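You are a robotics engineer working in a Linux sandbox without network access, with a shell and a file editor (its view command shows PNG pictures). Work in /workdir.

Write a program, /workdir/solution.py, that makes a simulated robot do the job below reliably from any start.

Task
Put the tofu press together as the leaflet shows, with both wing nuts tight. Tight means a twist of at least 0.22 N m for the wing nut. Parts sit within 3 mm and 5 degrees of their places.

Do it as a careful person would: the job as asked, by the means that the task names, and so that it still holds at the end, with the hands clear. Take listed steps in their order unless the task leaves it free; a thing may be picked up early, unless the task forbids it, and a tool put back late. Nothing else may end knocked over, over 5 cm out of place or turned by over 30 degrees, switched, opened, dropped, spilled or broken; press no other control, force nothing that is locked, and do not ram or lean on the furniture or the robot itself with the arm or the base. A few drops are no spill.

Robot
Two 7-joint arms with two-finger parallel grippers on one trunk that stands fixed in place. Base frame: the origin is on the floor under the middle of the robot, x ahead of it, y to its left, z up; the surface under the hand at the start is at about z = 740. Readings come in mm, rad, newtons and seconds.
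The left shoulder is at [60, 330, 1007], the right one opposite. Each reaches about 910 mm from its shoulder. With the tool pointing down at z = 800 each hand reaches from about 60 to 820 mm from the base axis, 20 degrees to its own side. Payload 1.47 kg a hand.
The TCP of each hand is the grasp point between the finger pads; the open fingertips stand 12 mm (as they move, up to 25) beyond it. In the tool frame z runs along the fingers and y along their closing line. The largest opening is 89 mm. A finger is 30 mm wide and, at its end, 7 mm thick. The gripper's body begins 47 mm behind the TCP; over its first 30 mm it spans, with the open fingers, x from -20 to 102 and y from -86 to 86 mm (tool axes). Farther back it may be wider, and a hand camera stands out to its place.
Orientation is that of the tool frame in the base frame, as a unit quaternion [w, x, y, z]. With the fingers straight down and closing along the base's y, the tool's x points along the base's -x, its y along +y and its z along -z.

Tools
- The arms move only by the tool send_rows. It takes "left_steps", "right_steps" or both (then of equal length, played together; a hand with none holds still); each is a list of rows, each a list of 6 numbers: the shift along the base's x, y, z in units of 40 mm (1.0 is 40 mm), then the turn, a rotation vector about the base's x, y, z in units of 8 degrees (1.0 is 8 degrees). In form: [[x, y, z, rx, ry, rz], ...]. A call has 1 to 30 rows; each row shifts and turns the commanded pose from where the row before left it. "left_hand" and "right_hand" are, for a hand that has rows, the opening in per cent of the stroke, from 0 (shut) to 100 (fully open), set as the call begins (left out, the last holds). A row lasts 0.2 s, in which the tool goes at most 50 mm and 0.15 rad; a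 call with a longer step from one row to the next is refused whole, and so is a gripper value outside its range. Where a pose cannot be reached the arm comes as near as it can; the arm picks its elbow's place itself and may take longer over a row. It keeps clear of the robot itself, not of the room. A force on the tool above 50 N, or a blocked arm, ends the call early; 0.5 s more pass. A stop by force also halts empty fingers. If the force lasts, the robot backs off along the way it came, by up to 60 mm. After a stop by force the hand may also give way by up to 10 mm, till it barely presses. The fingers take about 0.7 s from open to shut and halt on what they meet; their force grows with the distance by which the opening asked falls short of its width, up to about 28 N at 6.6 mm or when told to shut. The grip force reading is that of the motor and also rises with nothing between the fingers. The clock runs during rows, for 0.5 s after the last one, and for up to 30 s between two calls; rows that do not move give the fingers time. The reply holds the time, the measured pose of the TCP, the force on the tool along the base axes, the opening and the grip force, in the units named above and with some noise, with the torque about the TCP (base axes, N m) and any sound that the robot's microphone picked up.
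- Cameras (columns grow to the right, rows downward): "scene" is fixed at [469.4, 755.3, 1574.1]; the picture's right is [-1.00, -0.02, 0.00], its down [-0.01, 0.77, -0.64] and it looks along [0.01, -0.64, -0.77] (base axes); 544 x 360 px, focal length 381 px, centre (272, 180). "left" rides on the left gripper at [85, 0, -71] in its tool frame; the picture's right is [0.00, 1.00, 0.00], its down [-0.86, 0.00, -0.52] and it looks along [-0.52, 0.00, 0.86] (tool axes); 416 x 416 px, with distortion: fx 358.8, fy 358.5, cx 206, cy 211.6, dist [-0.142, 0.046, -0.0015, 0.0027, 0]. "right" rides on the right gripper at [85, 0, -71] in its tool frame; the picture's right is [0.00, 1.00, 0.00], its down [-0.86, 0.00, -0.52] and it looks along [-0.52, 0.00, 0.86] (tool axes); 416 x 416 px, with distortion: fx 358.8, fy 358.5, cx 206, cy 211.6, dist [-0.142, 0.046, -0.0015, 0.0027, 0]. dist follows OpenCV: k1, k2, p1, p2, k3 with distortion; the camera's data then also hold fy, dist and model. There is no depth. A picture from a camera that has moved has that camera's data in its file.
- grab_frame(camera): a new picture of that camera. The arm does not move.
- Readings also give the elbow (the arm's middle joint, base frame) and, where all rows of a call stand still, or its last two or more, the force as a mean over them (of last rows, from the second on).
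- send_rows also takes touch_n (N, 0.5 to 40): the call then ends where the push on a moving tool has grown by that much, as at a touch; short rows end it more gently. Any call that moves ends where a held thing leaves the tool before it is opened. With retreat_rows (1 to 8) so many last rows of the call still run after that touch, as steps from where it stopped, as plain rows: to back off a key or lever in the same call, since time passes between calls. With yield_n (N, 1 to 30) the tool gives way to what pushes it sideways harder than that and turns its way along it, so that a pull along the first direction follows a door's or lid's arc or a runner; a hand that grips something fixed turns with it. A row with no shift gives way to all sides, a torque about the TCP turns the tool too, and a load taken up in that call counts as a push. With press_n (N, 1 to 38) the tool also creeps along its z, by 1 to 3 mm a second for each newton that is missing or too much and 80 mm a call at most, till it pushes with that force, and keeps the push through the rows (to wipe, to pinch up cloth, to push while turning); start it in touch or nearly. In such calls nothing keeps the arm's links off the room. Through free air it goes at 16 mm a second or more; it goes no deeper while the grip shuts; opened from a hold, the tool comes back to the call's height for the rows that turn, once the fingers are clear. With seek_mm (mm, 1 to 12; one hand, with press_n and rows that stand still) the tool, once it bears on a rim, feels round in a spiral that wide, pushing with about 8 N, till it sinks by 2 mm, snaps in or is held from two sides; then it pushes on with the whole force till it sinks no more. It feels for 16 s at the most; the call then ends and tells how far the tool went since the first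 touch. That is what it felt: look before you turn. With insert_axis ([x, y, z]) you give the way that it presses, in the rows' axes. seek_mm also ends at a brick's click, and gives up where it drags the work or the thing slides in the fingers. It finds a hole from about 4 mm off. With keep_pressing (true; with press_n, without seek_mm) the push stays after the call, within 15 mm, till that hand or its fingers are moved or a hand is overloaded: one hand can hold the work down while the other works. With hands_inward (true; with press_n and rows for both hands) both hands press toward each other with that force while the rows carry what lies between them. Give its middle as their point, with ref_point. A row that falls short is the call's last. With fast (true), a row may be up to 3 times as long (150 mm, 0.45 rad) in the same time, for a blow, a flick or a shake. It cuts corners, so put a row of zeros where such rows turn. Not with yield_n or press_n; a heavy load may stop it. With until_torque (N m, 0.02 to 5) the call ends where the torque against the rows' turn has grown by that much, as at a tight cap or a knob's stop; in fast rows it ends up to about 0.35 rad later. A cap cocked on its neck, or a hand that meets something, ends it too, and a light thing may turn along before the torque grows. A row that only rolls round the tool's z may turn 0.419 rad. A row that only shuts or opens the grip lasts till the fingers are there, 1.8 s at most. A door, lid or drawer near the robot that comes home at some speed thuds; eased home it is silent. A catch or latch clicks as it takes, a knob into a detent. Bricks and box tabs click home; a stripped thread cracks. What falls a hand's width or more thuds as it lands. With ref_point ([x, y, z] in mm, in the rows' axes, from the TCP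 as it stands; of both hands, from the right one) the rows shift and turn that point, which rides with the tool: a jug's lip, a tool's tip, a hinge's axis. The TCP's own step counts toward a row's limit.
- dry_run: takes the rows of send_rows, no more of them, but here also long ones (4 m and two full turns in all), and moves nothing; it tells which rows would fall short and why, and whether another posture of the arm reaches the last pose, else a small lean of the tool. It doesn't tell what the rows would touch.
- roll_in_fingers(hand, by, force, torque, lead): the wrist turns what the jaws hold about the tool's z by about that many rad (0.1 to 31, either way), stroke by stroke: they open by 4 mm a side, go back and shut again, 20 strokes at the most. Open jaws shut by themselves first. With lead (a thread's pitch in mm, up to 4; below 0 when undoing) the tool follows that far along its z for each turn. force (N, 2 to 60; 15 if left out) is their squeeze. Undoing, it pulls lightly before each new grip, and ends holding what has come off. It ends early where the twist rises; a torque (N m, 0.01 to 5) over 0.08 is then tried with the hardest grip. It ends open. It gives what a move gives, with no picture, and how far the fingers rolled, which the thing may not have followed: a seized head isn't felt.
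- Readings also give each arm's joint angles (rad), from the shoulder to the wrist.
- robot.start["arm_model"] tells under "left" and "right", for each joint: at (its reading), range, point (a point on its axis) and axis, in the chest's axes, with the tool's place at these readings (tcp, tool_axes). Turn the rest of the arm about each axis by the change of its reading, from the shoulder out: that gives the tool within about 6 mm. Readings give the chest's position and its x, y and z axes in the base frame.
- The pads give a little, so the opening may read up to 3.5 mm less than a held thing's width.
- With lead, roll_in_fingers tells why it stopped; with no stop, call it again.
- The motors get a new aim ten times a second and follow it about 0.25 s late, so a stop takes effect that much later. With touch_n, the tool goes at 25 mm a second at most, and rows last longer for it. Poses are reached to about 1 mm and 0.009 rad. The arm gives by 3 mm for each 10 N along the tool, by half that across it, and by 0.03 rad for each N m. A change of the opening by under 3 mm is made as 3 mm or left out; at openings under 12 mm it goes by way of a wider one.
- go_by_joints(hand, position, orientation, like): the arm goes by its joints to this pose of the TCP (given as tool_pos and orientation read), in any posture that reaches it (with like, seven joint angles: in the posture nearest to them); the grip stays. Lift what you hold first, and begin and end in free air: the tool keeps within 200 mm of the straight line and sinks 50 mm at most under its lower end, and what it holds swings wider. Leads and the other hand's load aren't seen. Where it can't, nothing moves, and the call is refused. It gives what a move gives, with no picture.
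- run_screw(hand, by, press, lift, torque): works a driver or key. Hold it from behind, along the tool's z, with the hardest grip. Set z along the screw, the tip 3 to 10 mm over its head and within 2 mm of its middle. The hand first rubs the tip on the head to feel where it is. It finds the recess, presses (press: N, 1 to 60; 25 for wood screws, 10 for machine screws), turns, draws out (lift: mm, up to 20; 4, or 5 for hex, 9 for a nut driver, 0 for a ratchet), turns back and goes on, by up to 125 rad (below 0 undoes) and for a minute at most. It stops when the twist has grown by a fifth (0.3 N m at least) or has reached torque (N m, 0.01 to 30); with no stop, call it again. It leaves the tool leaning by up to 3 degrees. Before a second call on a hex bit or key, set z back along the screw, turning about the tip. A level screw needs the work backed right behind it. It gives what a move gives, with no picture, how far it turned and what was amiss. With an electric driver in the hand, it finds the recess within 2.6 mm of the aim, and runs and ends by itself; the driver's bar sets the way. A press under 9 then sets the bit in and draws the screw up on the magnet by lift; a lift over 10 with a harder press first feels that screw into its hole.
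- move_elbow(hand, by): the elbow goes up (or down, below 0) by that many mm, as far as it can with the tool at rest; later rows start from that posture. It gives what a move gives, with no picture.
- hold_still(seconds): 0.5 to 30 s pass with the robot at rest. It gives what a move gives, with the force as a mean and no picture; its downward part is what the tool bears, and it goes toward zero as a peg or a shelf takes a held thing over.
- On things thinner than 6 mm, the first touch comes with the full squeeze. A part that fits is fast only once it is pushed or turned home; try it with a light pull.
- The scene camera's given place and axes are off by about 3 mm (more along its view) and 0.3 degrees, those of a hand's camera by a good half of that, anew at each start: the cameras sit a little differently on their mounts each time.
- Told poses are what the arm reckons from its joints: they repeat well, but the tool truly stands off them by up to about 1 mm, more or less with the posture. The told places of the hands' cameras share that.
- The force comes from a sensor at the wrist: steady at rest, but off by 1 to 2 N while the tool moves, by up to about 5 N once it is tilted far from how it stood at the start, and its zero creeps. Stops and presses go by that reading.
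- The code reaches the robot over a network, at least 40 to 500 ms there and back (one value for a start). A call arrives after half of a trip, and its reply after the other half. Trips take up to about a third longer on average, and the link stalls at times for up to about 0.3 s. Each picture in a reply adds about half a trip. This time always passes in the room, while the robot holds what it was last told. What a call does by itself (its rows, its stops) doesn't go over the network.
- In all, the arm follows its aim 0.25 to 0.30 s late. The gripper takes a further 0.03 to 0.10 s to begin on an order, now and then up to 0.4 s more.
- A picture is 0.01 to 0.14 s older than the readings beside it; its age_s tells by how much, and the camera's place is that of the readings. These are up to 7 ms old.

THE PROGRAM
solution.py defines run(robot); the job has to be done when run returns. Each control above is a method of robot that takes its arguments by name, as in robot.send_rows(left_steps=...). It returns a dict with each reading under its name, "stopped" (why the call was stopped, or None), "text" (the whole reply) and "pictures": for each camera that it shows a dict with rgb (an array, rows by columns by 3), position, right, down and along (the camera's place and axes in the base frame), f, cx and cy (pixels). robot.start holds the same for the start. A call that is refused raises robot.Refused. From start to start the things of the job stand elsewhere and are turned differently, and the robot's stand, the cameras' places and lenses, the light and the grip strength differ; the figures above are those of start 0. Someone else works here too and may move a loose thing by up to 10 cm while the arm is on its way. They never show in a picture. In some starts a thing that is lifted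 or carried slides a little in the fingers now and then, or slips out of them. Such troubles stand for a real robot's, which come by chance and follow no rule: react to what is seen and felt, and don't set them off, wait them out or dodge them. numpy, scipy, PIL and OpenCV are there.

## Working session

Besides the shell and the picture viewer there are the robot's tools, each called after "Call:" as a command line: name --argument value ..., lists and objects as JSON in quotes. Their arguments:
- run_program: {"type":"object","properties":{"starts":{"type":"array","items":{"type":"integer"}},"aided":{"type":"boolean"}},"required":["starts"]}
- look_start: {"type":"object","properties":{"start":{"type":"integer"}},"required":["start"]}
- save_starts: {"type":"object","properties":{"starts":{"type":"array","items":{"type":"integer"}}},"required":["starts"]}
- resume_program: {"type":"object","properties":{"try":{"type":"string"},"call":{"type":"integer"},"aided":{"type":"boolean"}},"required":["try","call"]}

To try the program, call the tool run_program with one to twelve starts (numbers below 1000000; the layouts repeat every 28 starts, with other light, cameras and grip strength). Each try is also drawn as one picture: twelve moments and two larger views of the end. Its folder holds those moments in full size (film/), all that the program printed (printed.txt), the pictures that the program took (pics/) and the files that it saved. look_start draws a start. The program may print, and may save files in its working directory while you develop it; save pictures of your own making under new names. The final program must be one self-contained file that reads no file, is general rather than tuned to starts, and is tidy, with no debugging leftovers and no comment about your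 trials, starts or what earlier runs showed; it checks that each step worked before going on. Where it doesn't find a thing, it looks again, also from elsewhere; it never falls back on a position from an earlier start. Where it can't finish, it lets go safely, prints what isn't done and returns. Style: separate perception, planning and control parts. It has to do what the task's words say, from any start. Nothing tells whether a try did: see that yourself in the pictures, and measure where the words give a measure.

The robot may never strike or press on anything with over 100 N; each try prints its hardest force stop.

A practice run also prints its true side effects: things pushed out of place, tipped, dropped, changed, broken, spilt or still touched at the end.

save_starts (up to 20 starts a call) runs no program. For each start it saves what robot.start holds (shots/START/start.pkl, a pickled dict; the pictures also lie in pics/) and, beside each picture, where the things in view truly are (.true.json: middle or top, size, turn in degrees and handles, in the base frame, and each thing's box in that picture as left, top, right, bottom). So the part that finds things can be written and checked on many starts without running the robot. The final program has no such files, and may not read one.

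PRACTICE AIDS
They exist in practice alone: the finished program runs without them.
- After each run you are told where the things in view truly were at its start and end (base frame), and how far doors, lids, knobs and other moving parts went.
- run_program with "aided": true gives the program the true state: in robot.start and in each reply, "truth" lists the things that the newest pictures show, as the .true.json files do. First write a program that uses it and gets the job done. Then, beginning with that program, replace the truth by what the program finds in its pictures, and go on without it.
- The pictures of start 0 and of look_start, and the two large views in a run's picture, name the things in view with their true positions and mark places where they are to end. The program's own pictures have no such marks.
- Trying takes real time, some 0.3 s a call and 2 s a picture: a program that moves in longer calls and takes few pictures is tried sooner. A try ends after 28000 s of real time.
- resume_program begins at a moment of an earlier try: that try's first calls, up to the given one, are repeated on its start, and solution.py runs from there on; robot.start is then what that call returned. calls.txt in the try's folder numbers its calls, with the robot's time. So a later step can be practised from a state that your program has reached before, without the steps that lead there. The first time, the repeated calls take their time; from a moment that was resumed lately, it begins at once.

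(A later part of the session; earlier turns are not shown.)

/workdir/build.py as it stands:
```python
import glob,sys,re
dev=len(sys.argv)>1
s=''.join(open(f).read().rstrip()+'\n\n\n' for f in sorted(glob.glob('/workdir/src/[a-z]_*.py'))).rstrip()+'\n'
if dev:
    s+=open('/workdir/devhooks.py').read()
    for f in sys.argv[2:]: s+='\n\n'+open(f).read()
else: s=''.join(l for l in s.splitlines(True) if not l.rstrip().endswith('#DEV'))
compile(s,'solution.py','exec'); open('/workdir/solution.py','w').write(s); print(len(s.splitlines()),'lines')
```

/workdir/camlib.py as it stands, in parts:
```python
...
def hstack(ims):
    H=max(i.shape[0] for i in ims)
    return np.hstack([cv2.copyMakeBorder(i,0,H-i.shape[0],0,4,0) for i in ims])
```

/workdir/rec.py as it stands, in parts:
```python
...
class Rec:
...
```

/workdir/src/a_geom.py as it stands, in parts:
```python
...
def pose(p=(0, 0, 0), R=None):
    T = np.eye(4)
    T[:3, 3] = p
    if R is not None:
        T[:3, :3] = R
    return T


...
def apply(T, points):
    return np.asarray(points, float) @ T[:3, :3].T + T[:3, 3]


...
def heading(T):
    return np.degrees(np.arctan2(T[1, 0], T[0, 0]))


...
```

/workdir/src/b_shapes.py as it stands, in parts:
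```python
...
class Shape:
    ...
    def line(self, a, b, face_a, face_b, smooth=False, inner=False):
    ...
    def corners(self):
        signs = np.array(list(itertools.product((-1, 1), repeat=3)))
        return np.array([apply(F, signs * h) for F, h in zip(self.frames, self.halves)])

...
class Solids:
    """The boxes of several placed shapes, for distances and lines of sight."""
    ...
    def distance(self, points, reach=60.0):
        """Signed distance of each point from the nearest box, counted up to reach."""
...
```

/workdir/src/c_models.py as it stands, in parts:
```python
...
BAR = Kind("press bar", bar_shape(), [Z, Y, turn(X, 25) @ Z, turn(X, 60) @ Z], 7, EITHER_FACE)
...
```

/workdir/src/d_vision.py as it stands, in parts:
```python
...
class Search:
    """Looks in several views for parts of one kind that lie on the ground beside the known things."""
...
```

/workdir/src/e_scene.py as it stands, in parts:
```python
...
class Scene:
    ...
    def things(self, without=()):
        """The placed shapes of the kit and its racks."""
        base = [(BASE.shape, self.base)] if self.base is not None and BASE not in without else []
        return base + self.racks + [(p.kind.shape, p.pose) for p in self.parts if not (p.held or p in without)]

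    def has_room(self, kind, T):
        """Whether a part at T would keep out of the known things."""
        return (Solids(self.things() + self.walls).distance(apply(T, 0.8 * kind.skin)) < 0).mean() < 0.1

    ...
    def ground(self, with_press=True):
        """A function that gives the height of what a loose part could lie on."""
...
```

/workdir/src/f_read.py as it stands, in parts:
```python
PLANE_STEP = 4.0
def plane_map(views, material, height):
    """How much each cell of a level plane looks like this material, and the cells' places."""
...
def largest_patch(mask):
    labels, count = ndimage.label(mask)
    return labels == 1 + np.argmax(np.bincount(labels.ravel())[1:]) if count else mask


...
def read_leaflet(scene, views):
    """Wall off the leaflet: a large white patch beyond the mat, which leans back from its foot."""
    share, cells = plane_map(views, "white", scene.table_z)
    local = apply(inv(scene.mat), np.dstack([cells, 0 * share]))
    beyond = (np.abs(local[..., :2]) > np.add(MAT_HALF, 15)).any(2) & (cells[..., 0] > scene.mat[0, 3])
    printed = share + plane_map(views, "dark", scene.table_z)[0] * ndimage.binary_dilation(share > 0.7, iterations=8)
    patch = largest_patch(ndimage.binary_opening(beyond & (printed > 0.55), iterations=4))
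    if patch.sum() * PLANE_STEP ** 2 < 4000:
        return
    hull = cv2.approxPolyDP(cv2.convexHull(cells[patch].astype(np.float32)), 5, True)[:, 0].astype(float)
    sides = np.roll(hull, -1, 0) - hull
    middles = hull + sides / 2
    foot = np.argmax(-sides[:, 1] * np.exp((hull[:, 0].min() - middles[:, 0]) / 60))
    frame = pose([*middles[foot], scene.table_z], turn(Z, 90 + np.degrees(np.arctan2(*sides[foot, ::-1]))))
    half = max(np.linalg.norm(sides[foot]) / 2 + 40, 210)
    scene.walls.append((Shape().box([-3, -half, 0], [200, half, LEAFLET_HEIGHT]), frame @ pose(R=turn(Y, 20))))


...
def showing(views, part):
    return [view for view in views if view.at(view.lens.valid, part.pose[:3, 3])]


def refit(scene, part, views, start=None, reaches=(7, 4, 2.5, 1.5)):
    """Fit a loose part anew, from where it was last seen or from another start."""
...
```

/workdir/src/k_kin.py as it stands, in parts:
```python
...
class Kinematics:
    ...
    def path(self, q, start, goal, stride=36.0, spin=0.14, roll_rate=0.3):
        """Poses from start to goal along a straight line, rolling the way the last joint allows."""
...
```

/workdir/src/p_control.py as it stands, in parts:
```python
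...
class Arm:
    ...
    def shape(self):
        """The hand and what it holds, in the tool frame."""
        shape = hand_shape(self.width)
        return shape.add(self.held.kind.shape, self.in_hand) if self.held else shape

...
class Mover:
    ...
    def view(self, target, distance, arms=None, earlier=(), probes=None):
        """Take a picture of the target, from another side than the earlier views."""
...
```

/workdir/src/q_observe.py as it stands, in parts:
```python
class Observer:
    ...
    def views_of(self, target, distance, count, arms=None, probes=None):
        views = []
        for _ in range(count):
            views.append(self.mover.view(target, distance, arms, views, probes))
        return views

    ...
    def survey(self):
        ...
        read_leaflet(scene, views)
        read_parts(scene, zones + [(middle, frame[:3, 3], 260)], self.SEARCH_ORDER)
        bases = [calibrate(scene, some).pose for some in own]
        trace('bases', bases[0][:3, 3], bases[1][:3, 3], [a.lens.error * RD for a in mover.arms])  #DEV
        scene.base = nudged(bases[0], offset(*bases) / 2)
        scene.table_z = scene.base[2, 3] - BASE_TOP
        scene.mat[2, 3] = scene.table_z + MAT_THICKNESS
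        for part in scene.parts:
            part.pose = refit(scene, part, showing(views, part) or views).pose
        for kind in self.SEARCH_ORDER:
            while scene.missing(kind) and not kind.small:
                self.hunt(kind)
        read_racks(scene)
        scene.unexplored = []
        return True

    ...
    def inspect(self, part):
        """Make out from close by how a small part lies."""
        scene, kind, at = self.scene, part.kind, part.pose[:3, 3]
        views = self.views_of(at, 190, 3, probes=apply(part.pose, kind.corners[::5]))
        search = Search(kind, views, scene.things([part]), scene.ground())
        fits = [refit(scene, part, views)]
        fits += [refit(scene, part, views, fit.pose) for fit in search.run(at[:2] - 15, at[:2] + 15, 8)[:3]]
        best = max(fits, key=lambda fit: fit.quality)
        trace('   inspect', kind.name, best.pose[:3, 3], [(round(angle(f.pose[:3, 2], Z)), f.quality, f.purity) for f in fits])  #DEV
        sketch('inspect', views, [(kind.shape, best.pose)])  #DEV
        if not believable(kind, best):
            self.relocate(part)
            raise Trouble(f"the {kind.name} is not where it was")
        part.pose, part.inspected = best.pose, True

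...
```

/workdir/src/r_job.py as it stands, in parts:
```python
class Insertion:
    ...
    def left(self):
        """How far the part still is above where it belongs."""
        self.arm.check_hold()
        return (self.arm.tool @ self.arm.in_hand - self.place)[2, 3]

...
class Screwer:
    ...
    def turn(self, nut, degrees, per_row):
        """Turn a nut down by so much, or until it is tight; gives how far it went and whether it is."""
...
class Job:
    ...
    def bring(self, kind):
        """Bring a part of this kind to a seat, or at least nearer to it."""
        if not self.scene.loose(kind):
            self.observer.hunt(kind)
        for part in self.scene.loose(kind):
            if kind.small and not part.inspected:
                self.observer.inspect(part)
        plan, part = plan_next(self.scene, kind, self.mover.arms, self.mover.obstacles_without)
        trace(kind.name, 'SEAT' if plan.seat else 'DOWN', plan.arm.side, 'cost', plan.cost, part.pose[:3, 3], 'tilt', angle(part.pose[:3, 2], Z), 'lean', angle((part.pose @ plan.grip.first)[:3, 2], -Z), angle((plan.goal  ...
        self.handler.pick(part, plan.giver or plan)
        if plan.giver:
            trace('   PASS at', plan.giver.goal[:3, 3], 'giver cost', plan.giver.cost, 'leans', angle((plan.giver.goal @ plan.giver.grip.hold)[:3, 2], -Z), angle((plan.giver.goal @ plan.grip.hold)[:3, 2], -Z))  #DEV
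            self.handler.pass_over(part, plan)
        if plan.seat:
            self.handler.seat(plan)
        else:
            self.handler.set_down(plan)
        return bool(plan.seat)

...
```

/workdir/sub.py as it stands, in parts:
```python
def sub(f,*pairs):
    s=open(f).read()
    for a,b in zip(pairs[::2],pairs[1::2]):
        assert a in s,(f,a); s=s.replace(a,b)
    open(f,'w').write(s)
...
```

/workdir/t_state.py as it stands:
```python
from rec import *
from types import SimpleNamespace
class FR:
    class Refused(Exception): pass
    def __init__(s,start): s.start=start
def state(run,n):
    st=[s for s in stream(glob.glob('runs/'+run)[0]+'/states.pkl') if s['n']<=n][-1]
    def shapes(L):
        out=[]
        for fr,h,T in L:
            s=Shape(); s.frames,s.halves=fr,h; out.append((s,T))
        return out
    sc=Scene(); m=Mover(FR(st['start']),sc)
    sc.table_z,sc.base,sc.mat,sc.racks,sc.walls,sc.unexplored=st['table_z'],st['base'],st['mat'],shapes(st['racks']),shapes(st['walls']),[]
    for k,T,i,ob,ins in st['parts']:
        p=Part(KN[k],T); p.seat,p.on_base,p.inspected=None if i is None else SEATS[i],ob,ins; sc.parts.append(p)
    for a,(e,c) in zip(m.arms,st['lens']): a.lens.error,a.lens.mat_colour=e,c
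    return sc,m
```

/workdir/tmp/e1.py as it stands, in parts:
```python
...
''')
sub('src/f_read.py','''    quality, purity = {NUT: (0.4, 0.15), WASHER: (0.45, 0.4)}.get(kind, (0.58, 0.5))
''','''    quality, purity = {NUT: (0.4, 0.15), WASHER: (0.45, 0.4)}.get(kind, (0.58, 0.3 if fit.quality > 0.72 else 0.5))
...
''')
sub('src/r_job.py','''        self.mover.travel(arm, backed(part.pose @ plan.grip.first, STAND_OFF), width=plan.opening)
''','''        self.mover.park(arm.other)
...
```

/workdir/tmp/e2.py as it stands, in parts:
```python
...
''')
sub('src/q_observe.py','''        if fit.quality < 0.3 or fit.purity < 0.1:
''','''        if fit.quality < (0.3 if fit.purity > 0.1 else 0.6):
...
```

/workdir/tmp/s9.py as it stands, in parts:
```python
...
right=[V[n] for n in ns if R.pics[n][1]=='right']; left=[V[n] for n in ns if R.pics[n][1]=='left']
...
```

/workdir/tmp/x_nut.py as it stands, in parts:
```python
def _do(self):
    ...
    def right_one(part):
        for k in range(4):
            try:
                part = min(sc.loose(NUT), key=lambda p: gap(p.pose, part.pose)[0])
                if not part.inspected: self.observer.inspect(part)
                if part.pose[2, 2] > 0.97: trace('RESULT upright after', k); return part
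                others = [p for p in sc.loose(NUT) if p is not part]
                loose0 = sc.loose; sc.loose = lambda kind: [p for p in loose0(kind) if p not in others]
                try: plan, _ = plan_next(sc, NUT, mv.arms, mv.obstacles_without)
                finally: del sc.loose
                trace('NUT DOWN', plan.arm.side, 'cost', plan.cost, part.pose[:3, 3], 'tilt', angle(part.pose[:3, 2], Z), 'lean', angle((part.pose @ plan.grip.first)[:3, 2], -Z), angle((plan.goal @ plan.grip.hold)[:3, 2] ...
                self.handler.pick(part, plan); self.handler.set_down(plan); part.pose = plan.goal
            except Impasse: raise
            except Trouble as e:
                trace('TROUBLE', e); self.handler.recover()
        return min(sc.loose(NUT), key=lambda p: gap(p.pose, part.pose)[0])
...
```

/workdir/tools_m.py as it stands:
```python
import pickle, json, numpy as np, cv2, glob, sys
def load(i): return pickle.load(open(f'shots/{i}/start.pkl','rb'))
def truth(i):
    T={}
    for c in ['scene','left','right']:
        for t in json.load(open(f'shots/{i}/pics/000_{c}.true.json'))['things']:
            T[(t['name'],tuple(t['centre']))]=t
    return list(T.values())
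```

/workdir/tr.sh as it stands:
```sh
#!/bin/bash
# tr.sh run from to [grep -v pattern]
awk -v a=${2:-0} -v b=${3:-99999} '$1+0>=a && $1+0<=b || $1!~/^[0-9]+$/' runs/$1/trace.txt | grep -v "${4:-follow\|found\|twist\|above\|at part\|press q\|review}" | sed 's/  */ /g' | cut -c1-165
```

View /workdir/tmp/m.png

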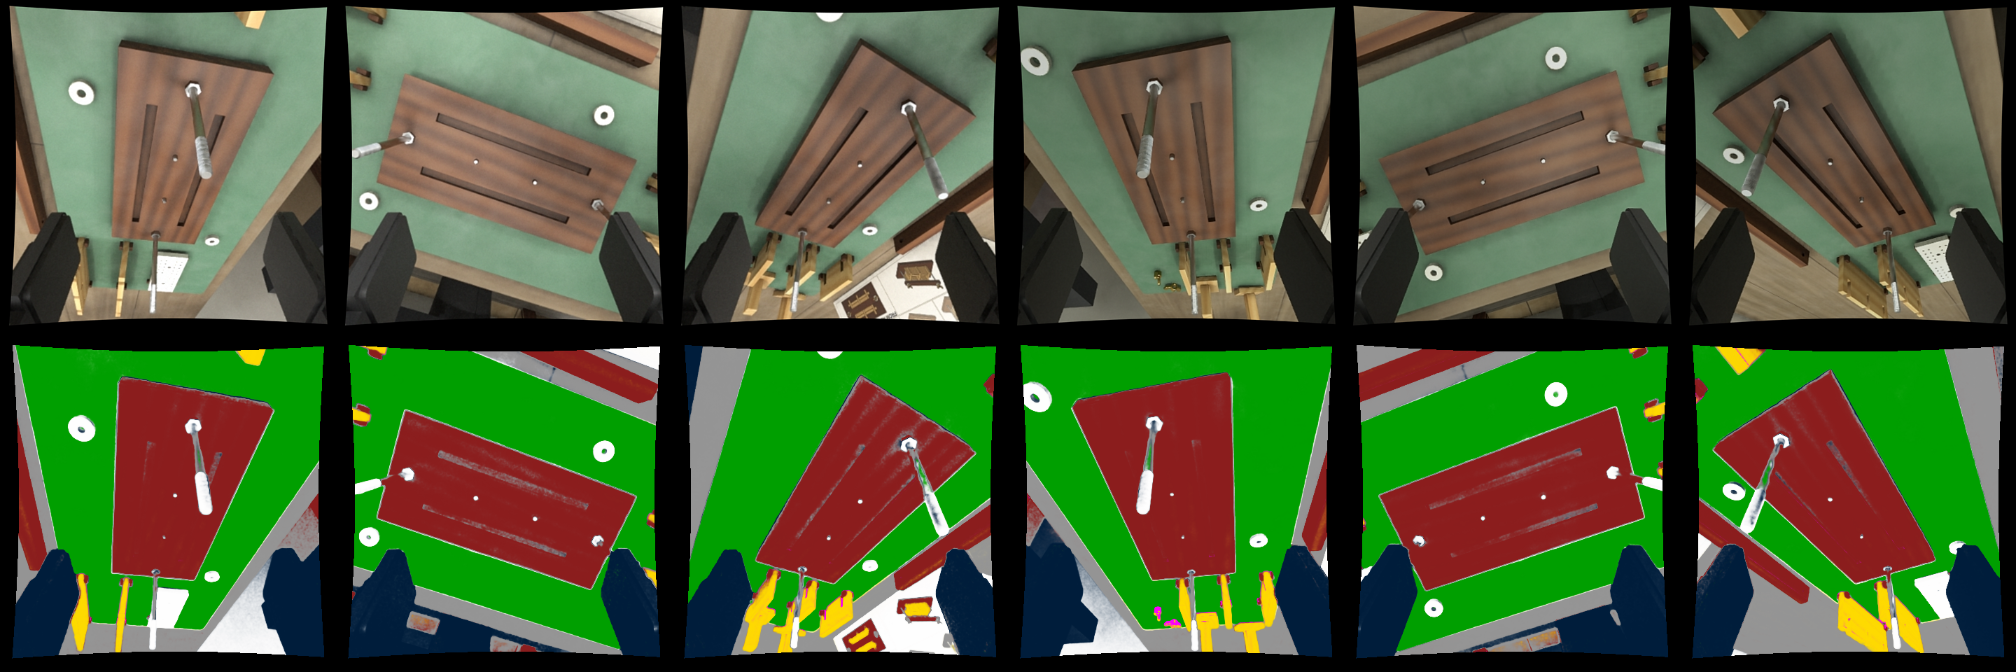

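```bash
cd /workdir && cat > tmp/s10.py <<'EOF'
import sys; sys.path.insert(0,'tmp')
from s9 import *
for s,T in sc.walls: print(T[:3,3].round(),round(heading(T)),s.halves[0])
print([t for t in truth(27) if 'leaflet' in t['name']])
T=pose([692,77,755],turn(Z,89)@turn(X,90))
print((Solids(sc.walls).distance(apply(T,0.8*BAR.skin))<0).mean())
views=right[-6:]+left[-6:]
share,cells=plane_map(views,'white',sc.table_z); dark=plane_map(views,'dark',sc.table_z)[0]
im=np.dstack([share,share,np.maximum(share,dark)])*255
im=cv2.resize(im.astype(np.uint8),None,fx=3,fy=3,interpolation=cv2.INTER_NEAREST)
px=lambda p:tuple(((np.array(p[:2])-[100,-800])/4*3).astype(int))
s,W=sc.walls[-1]; h=s.halves[0][1]
cv2.line(im,px(apply(W,[0,-h,0])),px(apply(W,[0,h,0])),(0,255,0),1)
cv2.polylines(im,[np.array([px(apply(sc.mat,[a*420,b*160,0])) for a,b in((1,1),(1,-1),(-1,-1),(-1,1))])],True,(255,200,0),1)
cv2.imwrite('tmp/m.png',im)
EOF
PYTHONPATH=$PYTHONPATH:/workdir python tmp/s10.py; python - <<'EOF'
from tools_m import *
import numpy as np
for n in range(28):
    T=truth(n); g=lambda k:[t for t in T if k in t['name']]
    b=np.array(g('press base')[0]['centre']) if g('press base') else None
    l=g('leaflet'); 
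    if l and b is not None: print(n,(np.array(l[0]['centre'])-b)[:2],{k:v for k,v in l[0].items() if k in('size','turn','turned','yaw','tilt')}, (np.array(g('bar')[0]['centre'])-b)[:2] if g('bar') else None)
EOF
```

```text
[  60.  330. 1007.] 0 [ 85.  90. 150.]
[  60. -330. 1007.] 0 [ 85.  90. 150.]
[ 712. -122.  739.] 11 [101.5 210.  160. ]
[]
0.3360655737704918
6 [ 323. -276.] {'size': [420.0, 193.0, 265.0], 'yaw': -87.0, 'tilt': 0} [174. 123.]
8 [ 317. -284.] {'size': [420.0, 193.0, 265.0], 'yaw': -88.0, 'tilt': 0} [125.   0.]
9 [ 341. -272.] {'size': [420.0, 193.0, 265.0], 'yaw': -72.0, 'tilt': 0} [125.   0.]
15 [ 307. -333.] {'size': [420.0, 193.0, 265.0], 'yaw': -90.0, 'tilt': 0} [125.   0.]
17 [ 313. -278.] {'size': [420.0, 193.0, 265.0], 'yaw': -94.0, 'tilt': 0} [125.   0.]
24 [ 359. -271.] {'size': [420.0, 193.0, 265.0], 'yaw': -103.0, 'tilt': 0} [125.   0.]
```

View /workdir/tmp/m.png

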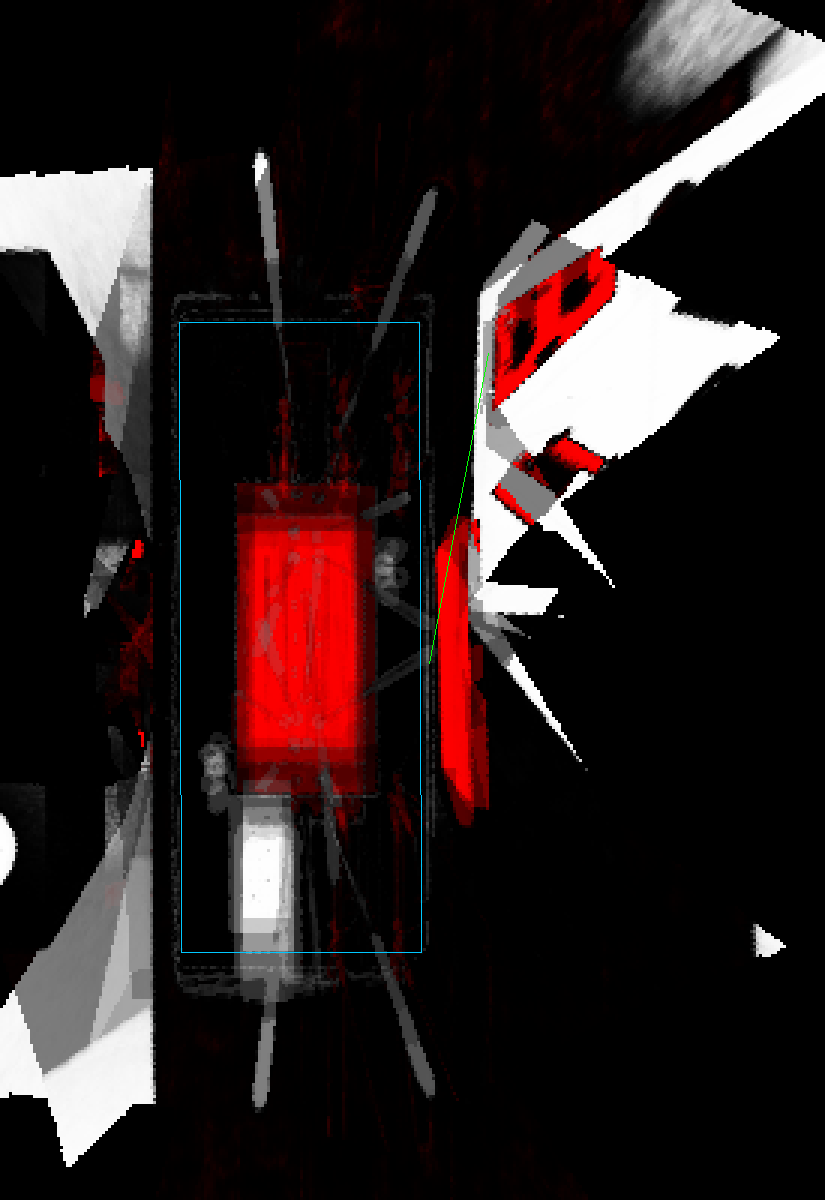

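```bash
cd /workdir && cat > tmp/e3.py <<'EOF'
from sub import *
sub('src/f_read.py','''    patch = largest_patch(ndimage.binary_opening(beyond & (printed > 0.55), iterations=4))
    if patch.sum() * PLANE_STEP ** 2 < 4000:
''','''    patch = largest_patch(ndimage.binary_opening(beyond & (printed > 0.55), iterations=4)) & (share > 0.55)
    if patch.sum() * PLANE_STEP ** 2 < 3000:
''')
sub('src/q_observe.py','''            part.pose = refit(scene, part, showing(views, part) or views).pose
''','''            fit = refit(scene, part, showing(views, part) or views)
            part.pose, part.inspected = fit.pose, fit.quality > 0.65 and not part.kind.small
''','''        """Make out from close by how a small part lies."""
        scene, kind, at = self.scene, part.kind, part.pose[:3, 3]
        views = self.views_of(at, 190, 3, probes=apply(part.pose, kind.corners[::5]))
        search = Search(kind, views, scene.things([part]), scene.ground())
        fits = [refit(scene, part, views)]
        fits += [refit(scene, part, views, fit.pose) for fit in search.run(at[:2] - 15, at[:2] + 15, 8)[:3]]
        best = max(fits, key=lambda fit: fit.quality)
''','''        """Make out from close by how a part lies."""
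        scene, kind, at = self.scene, part.kind, part.pose[:3, 3]
        distance, reach = (190, 15) if kind.small else (240 + 0.7 * kind.radius, 0.9 * kind.radius)
        views = self.views_of(at, distance, 3, probes=apply(part.pose, kind.corners[::5 if kind.small else 1]))
        found = Search(kind, views, scene.things([part]), scene.ground()).run(at[:2] - reach, at[:2] + reach, 8)
        starts = [fit.pose for fit in found if kind.small or scene.has_room(kind, fit.pose, [part])]
        fits = [refit(scene, part, views, start) for start in [part.pose] + starts[:3]]
        best = max(fits, key=lambda fit: fit.quality + 0.03 * (fit is fits[0] and not kind.small))
''')
sub('src/e_scene.py','''    def has_room(self, kind, T):
''','''    def has_room(self, kind, T, without=()):
''','Solids(self.things() + self.walls).distance','Solids(self.things(without) + self.walls).distance')
sub('src/r_job.py','if kind.small and not part.inspected:','if not part.inspected:')
EOF
PYTHONPATH=$PYTHONPATH:/workdir python tmp/e3.py
cat > tmp/s11.py <<'EOF'
from t_state import *
for run in ('025_start139','025_start114','024_start117','021_start7','017_start18','017_start22'):
  try:
    R=Rec(run); sc,m=state(run,150)
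  except Exception as e: print(run,e); continue
  ns=[n for n in sorted(R.pics) if n<=(34 if '117' in run else 29)][-12:]
  V=[R.view(n) for n in ns]
  old=sc.walls[2:]; sc.walls=sc.walls[:2]; read_leaflet(sc,V)
  print(run,[((T[:3,3]-sc.base[:3,3]).round(),round(heading(T)),s.halves[0][1].round()) for s,T in old+sc.walls[2:]])
EOF
PYTHONPATH=$PYTHONPATH:/workdir python tmp/s11.py; ./tr.sh 025_start114 414 456 zzz; python - <<'EOF'
import cv2,numpy as np,glob
fs=[f for f in sorted(glob.glob('runs/025_start114/k*.jpg')) if 350<=int(f.split('/k')[1][:4])<=352 or 414<=int(f.split('/k')[1][:4])<=436]; print(fs)
ims=[cv2.imread(f) for f in fs]
row=lambda L:np.hstack([cv2.resize(i,None,fx=.5,fy=.5) for i in L])
a=row(ims[:2]); b=row(ims[3:5])
w=max(a.shape[1],b.shape[1]); pad=lambda i:np.pad(i,((0,0),(0,w-i.shape[1]),(0,0)))
cv2.imwrite('tmp/m.png',np.vstack([pad(a),pad(b)]))
EOF
```

```text
025_start139 [(array([ 212., -172.,  -36.]), 11, np.float64(210.0)), (array([ 228., -162.,  -36.]), 2, np.float64(210.0))]
025_start114 [(array([ 220., -227.,  -37.]), 6, np.float64(210.0)), (array([ 216., -223.,  -36.]), 7, np.float64(210.0))]
024_start117 [(array([ 383., -430.,  -35.]), 8, np.float64(210.0)), (array([ 387., -454.,  -36.]), 9, np.float64(210.0))]
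021_start7 [(array([ 267., -236.,  -37.]), -6, np.float64(210.0)), (array([ 271., -216.,  -36.]), -6, np.float64(210.0))]
017_start18 [(array([ 242., -190.,  -36.]), -6, np.float64(210.0)), (array([ 242., -188.,  -36.]), -7, np.float64(210.0))]
017_start22 [(array([ 249., -192.,  -36.]), 4, np.float64(210.0)), (array([ 249., -192.,  -36.]), 4, np.float64(210.0))]
414 wing nut DOWN left cost 90.9 [472.7 7.8 749.3] tilt 85.5 lean 0.00 22.4 w 30.0 skew 0 firm False to [575.1 300.3 761.2] 85.0
418 confirm [1.1 1.4 0.4 3.0 6.4 -0.5] q 0.28 p 0.39 n 155
425 guess wing nut [473.0 8.0 749.0] q 0.31 p 0.09 n 518
425 found wing nut [472.0 14.0 747.0] q 0.70 p 0.79 n 542
425 TROUBLE the wing nut is not where it was
434 inspect wing nut [471.8 13.4 746.3] ((117 0.67 0.71) (117 0.67 0.71) (117 0.67 0.71) (117 0.67 0.71))
434 wing nut DOWN left cost 101.7 [471.8 13.4 746.3] tilt 117.0 lean 0.00 32.0 w 18.0 skew 0 firm False to [575.1 300.3 764.8] 85.0
436 confirm [-0.3 0.0 -0.2 -0.7 0.9 0.3] q 0.66 p 0.67 n 176
438 at part [0.2 -0.3 0.5 -0.1 -0.1 0.1] False
439 gripped 11.2 18.0 (-3.6 0.20 0.70)
453 guess wing nut [577.0 300.0 763.0] q 0.23 p -0.17 n 539
453 found wing nut [583.0 306.0 760.0] q 0.74 p 0.84 n 578
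['runs/025_start114/k0351_inspect.jpg', 'runs/025_start114/k0418_confirm.jpg', 'runs/025_start114/k0425_review.jpg', 'runs/025_start114/k0434_inspect.jpg', 'runs/025_start114/k0436_confirm.jpg']
```

View /workdir/tmp/m.png

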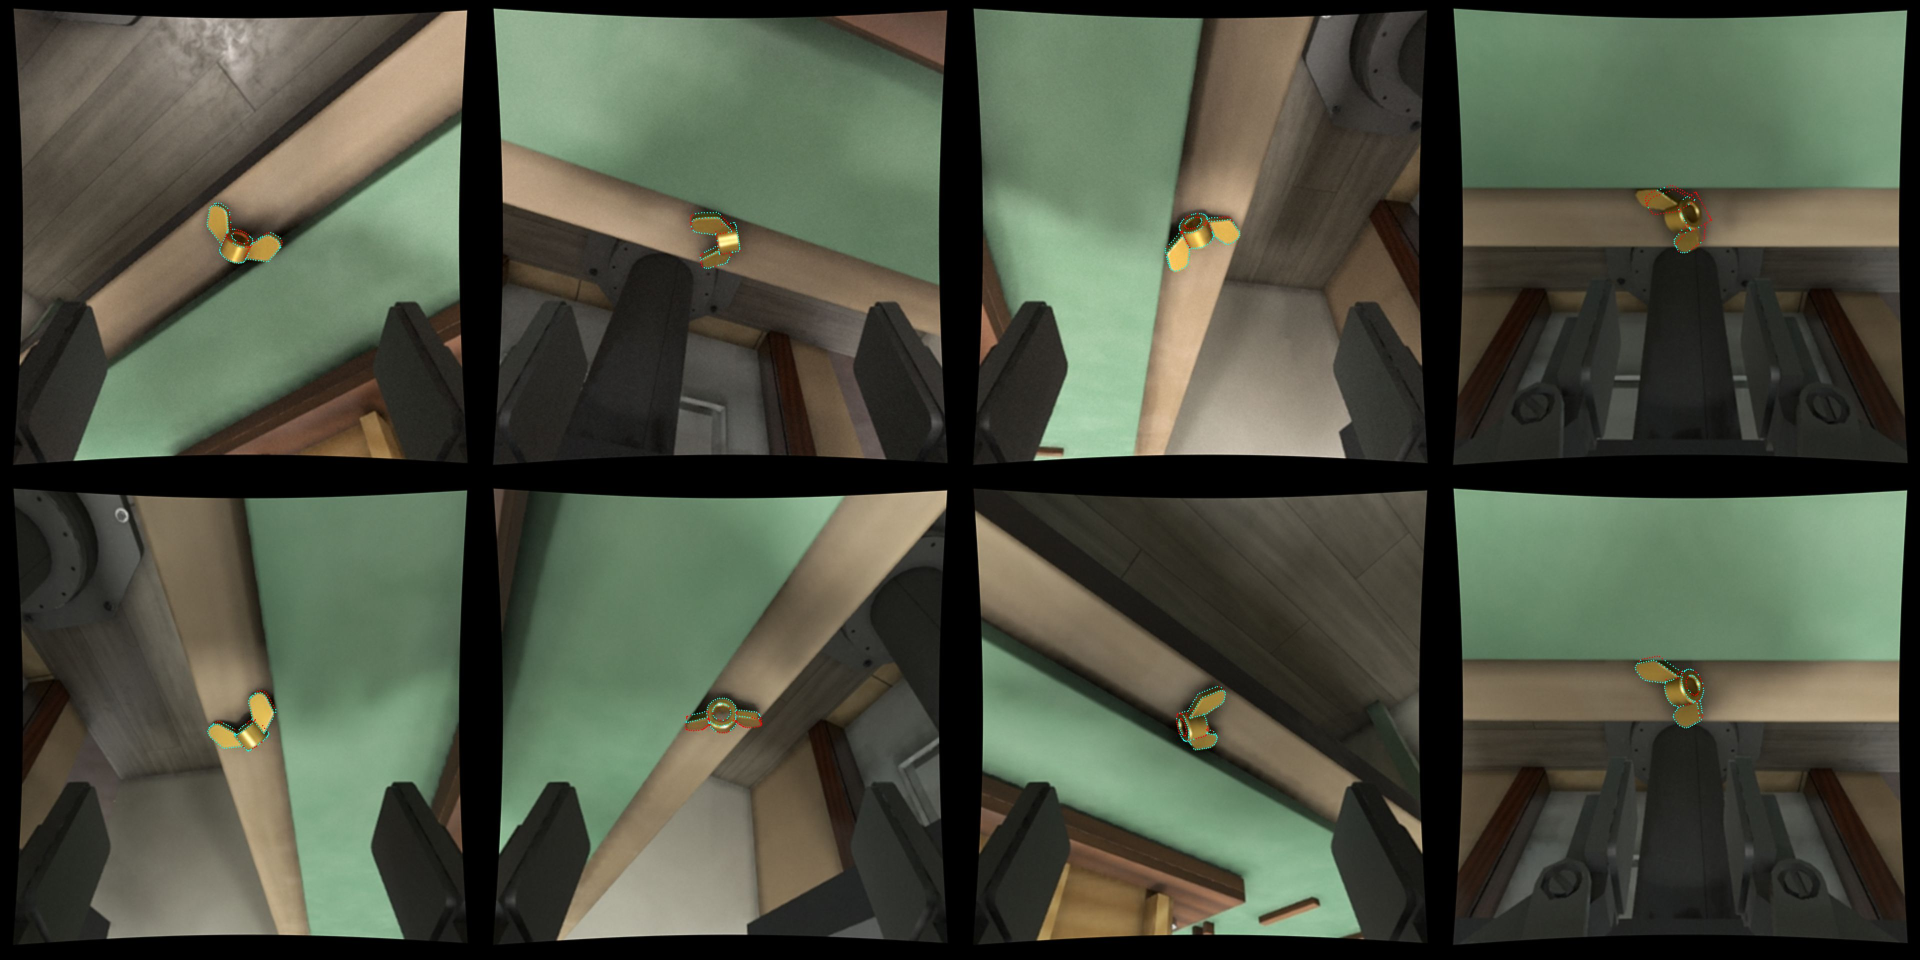

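```bash
cd /workdir && python build.py dev
```

```text
2651 lines
```

Call:
run_program --starts '[116,121,122]'

```text
start 116: the program ran to its end; ended at 1636 s after 719 calls; force stops 0; side effects: none; picture: runs/026_start116/film.png
truly, at the start (base frame, mm): drain plate middle [555.0, 295.0, 765.0], turned -90.0 degrees; long wall middle [645.0, 295.0, 788.0], turned -90.0 degrees; long wall middle [725.0, 295.0, 788.0], turned -90.0 degrees; short wall middle [575.0, -245.0, 780.0], turned -90.0 degrees; short wall middle [650.0, -245.0, 780.0], turned -90.0 degrees; short wall middle [725.0, -245.0, 780.0], turned -90.0 degrees; pressing lid middle [537.0, -399.0, 791.0], turned 123.0 degrees; pressing lid middle [747.0, -381.0, 791.0], turned -109.0 degrees; press bar middle [725.0, 0.0, 763.0], turned -90.0 degrees; nylon washer middle [497.0, -105.0, 758.0], turned -23.0 degrees; nylon washer middle [431.0, 271.0, 752.0], turned -88.0 degrees; wing nut middle [486.0, -235.0, 762.0], turned -56.0 degrees; wing nut middle [505.0, -300.0, 765.0], turned -90.0 degrees; press base middle [600.0, 0.0, 823.0], turned -90.0 degrees; tofu press board middle [600.0, 0.0, 753.0], turned -90.0 degrees
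truly, at the end (base frame, mm): drain plate middle [603.0, -2.0, 780.0], turned -89.0 degrees; long wall middle [568.0, -3.0, 802.0], turned -90.0 degrees; long wall middle [638.0, -2.0, 802.0], turned -90.0 degrees; short wall middle [603.0, -2.0, 810.0], turned 0.0 degrees; short wall middle [604.0, -81.0, 810.0], turned -180.0 degrees; short wall middle [603.0, 75.0, 810.0], turned -180.0 degrees; pressing lid middle [604.0, -42.0, 821.0], turned -89.0 degrees; pressing lid middle [603.0, 36.0, 821.0], turned -89.0 degrees; press bar middle [604.0, -2.0, 867.0], turned -90.0 degrees; nylon washer middle [602.0, 123.0, 880.0], turned 85.0 degrees; nylon washer middle [605.0, -127.0, 879.0], turned -24.0 degrees; wing nut middle [602.0, 123.0, 895.0], turned -91.0 degrees; wing nut middle [604.0, -127.0, 894.0], turned 146.0 degrees
Trying again: the fingers met something short of the nylon washer.
The press is together and tight.

start 121: the program ran to its end; ended at 1694 s after 739 calls; force stops 0; side effects: none; picture: runs/026_start121/film.png
truly, at the start (base frame, mm): drain plate middle [405.0, 445.0, 765.0], turned -90.0 degrees; long wall middle [495.0, 445.0, 788.0], turned -90.0 degrees; long wall middle [575.0, 445.0, 788.0], turned -90.0 degrees; short wall middle [425.0, -95.0, 780.0], turned -90.0 degrees; short wall middle [500.0, -95.0, 780.0], turned -90.0 degrees; short wall middle [575.0, -95.0, 780.0], turned -90.0 degrees; pressing lid middle [524.0, -235.0, 791.0], turned 128.0 degrees; pressing lid middle [350.0, -227.0, 791.0], turned -150.0 degrees; press bar middle [575.0, 150.0, 763.0], turned -90.0 degrees; nylon washer middle [270.0, -29.0, 744.0], turned 112.0 degrees; nylon washer middle [282.0, 187.0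, 751.0], turned 32.0 degrees; wing nut middle [343.0, 62.0, 762.0], turned 165.0 degrees; wing nut middle [355.0, -150.0, 765.0], turned -90.0 degrees; press base middle [450.0, 150.0, 823.0], turned -90.0 degrees; tofu press board middle [450.0, 150.0, 753.0], turned -90.0 degrees; tofu press leaflet middle [791.0, -121.0, 873.0], turned -71.0 degrees
truly, at the end (base frame, mm): long wall middle [411.0, 152.0, 802.0], turned -91.0 degrees; long wall middle [481.0, 151.0, 802.0], turned 89.0 degrees; short wall middle [446.0, 152.0, 810.0], turned -1.0 degrees; short wall middle [447.0, 230.0, 810.0], turned 179.0 degrees; short wall middle [445.0, 74.0, 810.0], turned 179.0 degrees; pressing lid middle [445.0, 113.0, 821.0], turned -91.0 degrees; pressing lid middle [446.0, 191.0, 821.0], turned 89.0 degrees; press bar middle [446.0, 152.0, 867.0], turned -91.0 degrees; nylon washer middle [447.0, 277.0, 880.0], turned 6.0 degrees; nylon washer middle [443.0, 27.0, 880.0], turned -149.0 degrees; wing nut middle [448.0, 277.0, 895.0], turned 151.0 degrees; wing nut middle [444.0, 27.0, 895.0], turned 87.0 degrees; press base middle [446.0, 152.0, 823.0], turned -91.0 degrees; tofu press board middle [450.0, 150.0, 753.0], turned -90.0 degrees
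Trying again: the pressing lid is not where it was.
Trying another viewpoint: the right hand was stopped 151 mm and 17 degrees from its aim.
The press is together and tight.

start 122: the program ran to its end; ended at 1718 s after 695 calls; force stops 0; side effects: none; picture: runs/026_start122/film.png
truly, at the start (base frame, mm): drain plate middle [555.0, 395.0, 765.0], turned -90.0 degrees; long wall middle [645.0, 395.0, 788.0], turned -90.0 degrees; long wall middle [725.0, 395.0, 788.0], turned -90.0 degrees; short wall middle [575.0, -145.0, 780.0], turned -90.0 degrees; short wall middle [650.0, -145.0, 780.0], turned -90.0 degrees; short wall middle [725.0, -145.0, 780.0], turned -90.0 degrees; pressing lid middle [548.0, -285.0, 791.0], turned 107.0 degrees; pressing lid middle [694.0, -345.0, 785.0], turned 6.0 degrees; press bar middle [725.0, 100.0, 763.0], turned -90.0 degrees; nylon washer middle [485.0, 432.0, 758.0], turned 106.0 degrees; nylon washer middle [531.0, -102.0, 758.0], turned 133.0 degrees; wing nut middle [428.0, -112.0, 750.0], turned -63.0 degrees; wing nut middle [505.0, -200.0, 765.0], turned -90.0 degrees; press base middle [600.0, 100.0, 823.0], turned -90.0 degrees; tofu press board middle [600.0, 100.0, 753.0], turned -90.0 degrees
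truly, at the end (base frame, mm): drain plate middle [603.0, 98.0, 780.0], turned 89.0 degrees; long wall middle [568.0, 100.0, 802.0], turned 89.0 degrees; long wall middle [638.0, 99.0, 802.0], turned 89.0 degrees; short wall middle [603.0, 99.0, 810.0], turned 179.0 degrees; short wall middle [602.0, 22.0, 810.0], turned 179.0 degrees; short wall middle [604.0, 178.0, 810.0], turned 179.0 degrees; pressing lid middle [603.0, 60.0, 821.0], turned -90.0 degrees; pressing lid middle [604.0, 138.0, 821.0], turned 89.0 degrees; press bar middle [603.0, 99.0, 867.0], turned -91.0 degrees; nylon washer middle [605.0, 224.0, 880.0], turned 141.0 degrees; nylon washer middle [601.0, -26.0, 880.0], turned -84.0 degrees; wing nut middle [604.0, 224.0, 895.0], turned -143.0 degrees; wing nut middle [601.0, -26.0, 895.0], turned 118.0 degrees
The press is together and tight.
```

```bash
cd /workdir; for r in 026_start116 026_start121 026_start122; do echo == $r; ./tr.sh $r 0 9999 "found\|above\|review\|twist\|push\|confirm\|at part\|press q\|held q\|gripped\|False 0 False\| end \|seated\| left [0-9-]\|SEAT.*wall\|wall SEAT\|torque grew\|inspect\|turned\|pulled\|strayed" | cut -c1-150; done
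```

```text
== 026_start116
3 base ([602.8 -1.3 775.9] 0.87 0.77 924)
29 bases [601.1 -0.1 775.9] [600.3 -0.6 776.0] ([1.4 -1.5 -4.3 -0.0 0.2 0.2] [-0.5 -1.0 -0.2 0.1 0.1 0.1])
29 drain plate SEAT left cost 8.3 [555.3 294.4 765.1] tilt 0.64 lean 0.64 0.05 w 58 skew 0 firm True to [600.7 -0.4 779.9] 0.05
203 pressing lid SEAT right cost 2.1 [538.3 -399.0 791.1] tilt 0.16 lean 0.16 0.08 w 20 skew 0 firm True to [600.7 -39.4 820.6] 0.08
228 pressing lid SEAT right cost 9.3 [747.8 -381.0 791.0] tilt 0.36 lean 15.0 15.0 w 20 skew 0 firm True to [600.9 38.4 821.0] 0.06
255 press bar SEAT left cost 20.8 [725.6 -0.4 763.3] tilt 0.51 lean 15.0 15.0 w 30 skew 0 firm True to [600.8 -0.5 867.2] 0.01
298 nylon washer SEAT left cost 13.2 [497.9 -105.0 758.0] tilt 0.03 lean 0.03 0.05 w 24.5 skew 0 firm True to [599.8 123.9 879.6] 0.05
310 slid q 0.45 69 [1.2 0.3 -0.5 0.1 4.2 -1.4]
323 nylon washer DOWN left cost 63.4 [431.7 270.2 751.2] tilt 90.3 lean 35.7 9.0 w 24.5 skew 0 firm True to [526.0 299.5 765.2] 135.0
329 TROUBLE the fingers met something short of the nylon washer
339 nylon washer DOWN left cost 68.9 [431.4 270.0 751.6] tilt 89.6 lean 4.2 45.0 w 24.5 skew 0 firm True to [526.0 299.5 768.4] 45.0
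356 guess nylon washer [525.0 299.0 764.0] q 0.34 p 0.57 n 158
363 nylon washer SEAT left cost 25.7 [525.5 303.9 757.9] tilt 0.03 lean 18.0 18.0 w 24.5 skew 0 firm True to [600.6 -126.1 879.8] 0.05
373 slid q 0.45 66 [-5.4 0.1 0.4 -0.1 -5.0 -1.7]
376 slid q 0.58 64 [1.6 0.4 -1.2 -0.0 5.1 0.4]
404 wing nut SEAT right cost 5.9 [505.9 -299.9 765.0] tilt 0.08 lean 0.08 0.10 w 15.5 skew 0 firm True to [600.5 -125.9 894.4] 0.10
473 wing nut DOWN right cost 95.7 [488.0 -236.4 761.8] tilt 90.1 lean 1.6 60.1 w 41 skew 0 firm True to [526.0 299.5 767.2] 30.0
504 guess wing nut [526.0 297.0 766.0] q 0.52 p 0.46 n 540
511 wing nut SEAT left cost 6.2 [525.3 297.1 764.8] tilt 0.09 lean 0.09 0.05 w 15.5 skew 0 firm True to [601.3 124.6 895.4] 0.05
646 stroke 94.4 True 16 True (-0.50 -0.70 -0.10) 0.41 15.2
673 stroke 5.1 True 30 False (-1.0 -0.20 0.40) 0.24 15.2
688 stroke 1.1 True 22 True (-1.0 0.20 0.00) 0.35 15.2
705 stroke 8.7 True 6 True (-0.80 -0.70 -0.20) 0.43 15.6
== 026_start121
3 base ([449.0 149.1 775.7] 0.82 0.79 911)
29 bases [449.4 149.5 775.2] [449.3 150.7 774.7] ([0.8 0.0 1.2 -0.1 0.2 -0.2] [-0.1 -0.1 1.0 0.1 -0.0 -0.1])
41 drain plate SEAT left cost 11.3 [404.0 445.9 764.1] tilt 1.7 lean 1.7 0.02 w 58 skew 0 firm True to [449.4 150.1 778.9] 0.02
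237 guess pressing lid [523.0 -236.0 790.0] q 0.57 p 0.83 n 619
237 TROUBLE the pressing lid is not where it was
251 pressing lid SEAT right cost 1.7 [523.6 -235.4 790.3] tilt 0.18 lean 0.18 0.01 w 20 skew 0 firm True to [449.9 110.7 820.4] 0.01
274 pressing lid SEAT left cost 1.7 [349.4 -227.4 790.2] tilt 0.36 lean 0.36 0.07 w 20 skew 0 firm True to [449.4 188.4 820.2] 0.07
297 press bar SEAT left cost 2.9 [574.1 150.3 761.9] tilt 0.12 lean 0.12 0.04 w 30 skew 0 firm True to [449.7 150.7 865.9] 0.04
344 nylon washer SEAT left cost 10.9 [269.5 -29.7 742.9] tilt 0.02 lean 0.02 0.01 w 24.5 skew 0 firm True to [449.3 275.4 878.9] 0.01
357 slid q 0.44 73 [0.6 0.2 -0.5 0.0 2.9 -0.3]
360 slid q 0.47 89 [0.5 -0.1 -1.1 0.0 -0.9 0.1]
370 nylon washer SEAT right cost 25.9 [281.7 187.0 751.3] tilt 48.3 lean 12.3 35.9 w 24.5 skew 0 firm True to [450.0 25.7 879.0] 0.06
385 slid q 0.49 77 [0.0 0.4 0.4 0.0 -0.0 -0.7]
409 wing nut SEAT right cost 5.2 [354.5 -150.6 764.2] tilt 0.05 lean 0.05 0.08 w 15.5 skew 0 firm True to [449.9 24.7 894.2] 0.08
481 wing nut DOWN right cost 73.3 [344.9 60.7 761.3] tilt 90.1 lean 1.0 15.8 w 22 skew 0 firm True to [419.5 -89.7 762.4] 85.0
500 guess wing nut [420.0 -91.0 761.0] q 0.66 p 0.80 n 579
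508 wing nut DOWN left cost 75.5 [420.5 -90.8 761.2] tilt 90.6 lean 1.6 60.6 w 41 skew 0 firm True to [419.5 -89.7 766.2] 30.0
538 guess wing nut [418.0 -88.0 766.0] q 0.28 p 0.07 n 564
545 wing nut SEAT left cost 8.0 [416.4 -85.2 764.1] tilt 0.02 lean 0.02 0.03 w 15.5 skew 0 firm True to [449.6 275.7 894.0] 0.03
682 stroke 22.8 True 30 False (-0.90 -0.10 -0.40) 0.16 15.2
700 stroke 1.1 True 30 False (-1.5 -0.40 -0.10) 0.17 15.2
713 stroke 0.29 True 18 True (-0.70 0.10 -0.30) 0.37 15.2
726 stroke 11.7 True 2 True (1.9 -1.3 -0.20) 0.37 15.2
== 026_start122
4 base ([602.7 98.0 774.5] 0.80 0.82 919)
32 bases [600.5 100.2 774.8] [601.1 99.1 775.7] ([-1.5 -1.0 -0.7 -0.0 0.1 0.1] [0.6 0.7 -1.3 -0.3 0.2 -0.0])
32 drain plate SEAT left cost 7.0 [556.5 394.0 765.0] tilt 0.94 lean 0.94 0.04 w 58 skew 0 firm True to [600.8 99.6 779.2] 0.04
197 pressing lid SEAT right cost 6.3 [548.0 -284.9 790.4] tilt 0.07 lean 15.1 15.0 w 20 skew 0 firm True to [600.9 60.6 820.5] 0.04
224 pressing lid SEAT right cost 12.1 [693.9 -344.8 784.4] tilt 23.3 lean 37.5 29.9 w 20 skew 0 firm True to [600.6 139.8 820.1] 0.07
246 press bar SEAT left cost 8.1 [725.8 99.4 762.5] tilt 0.59 lean 0.59 0.02 w 30 skew 0 firm True to [600.6 100.9 866.6] 0.02
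289 nylon washer SEAT left cost 11.4 [486.5 431.5 757.4] tilt 0.05 lean 0.05 0.07 w 24.5 skew 0 firm True to [601.4 224.6 879.5] 0.07
302 slid q 0.52 73 [-0.5 0.2 0.4 0.0 -1.4 -0.4]
313 nylon washer SEAT right cost 12.9 [531.0 -101.9 757.1] tilt 0.03 lean 0.03 0.10 w 24.5 skew 0 firm True to [600.8 -25.5 879.8] 0.10
326 slid q 0.42 86 [0.0 0.4 -0.2 0.3 -5.3 2.5]
351 wing nut SEAT right cost 6.5 [505.0 -199.8 764.1] tilt 0.02 lean 0.02 0.06 w 15.5 skew 0 firm True to [600.2 -24.3 894.5] 0.06
426 wing nut DOWN right cost 101.4 [427.8 -111.6 748.8] tilt 139.7 lean 0.00 4.7 w 40.0 skew 0 firm False to [525.6 -110.6 763.7] 135.0
444 guess wing nut [524.0 -108.0 762.0] q 0.16 p -0.60 n 524
454 wing nut DOWN right cost 87.4 [523.0 -98.0 763.8] tilt 179.9 lean 20.0 24.9 w 40.0 skew 0 firm False to [525.6 -110.6 762.8] 135.0
471 guess wing nut [524.0 -108.0 762.0] q 0.32 p 0.42 n 581
478 wing nut DOWN left cost 70.6 [522.5 -105.0 760.8] tilt 90.4 lean 1.6 60.4 w 41 skew 0 firm True to [525.6 -110.6 766.5] 30.0
494 STOP stopped in row 10 (left hand): the held thing left the tool; the commanded pose is now the measured one
504 guess wing nut [525.0 -109.0 767.0] q 0.14 p -0.61 n 557
511 wing nut SEAT left cost 7.6 [510.9 -124.8 764.1] tilt 0.11 lean 0.11 0.10 w 15.5 skew 0 firm True to [601.0 226.0 894.0] 0.10
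658 stroke 76.5 True 30 False (0.10 0.30 0.00) 0.18 15.1
667 stroke 17.6 True 10 True (0.00 0.20 0.00) 0.35 15.1
680 stroke 1.1 True 4 True (0.10 -0.40 -0.10) 0.57 15.7
```

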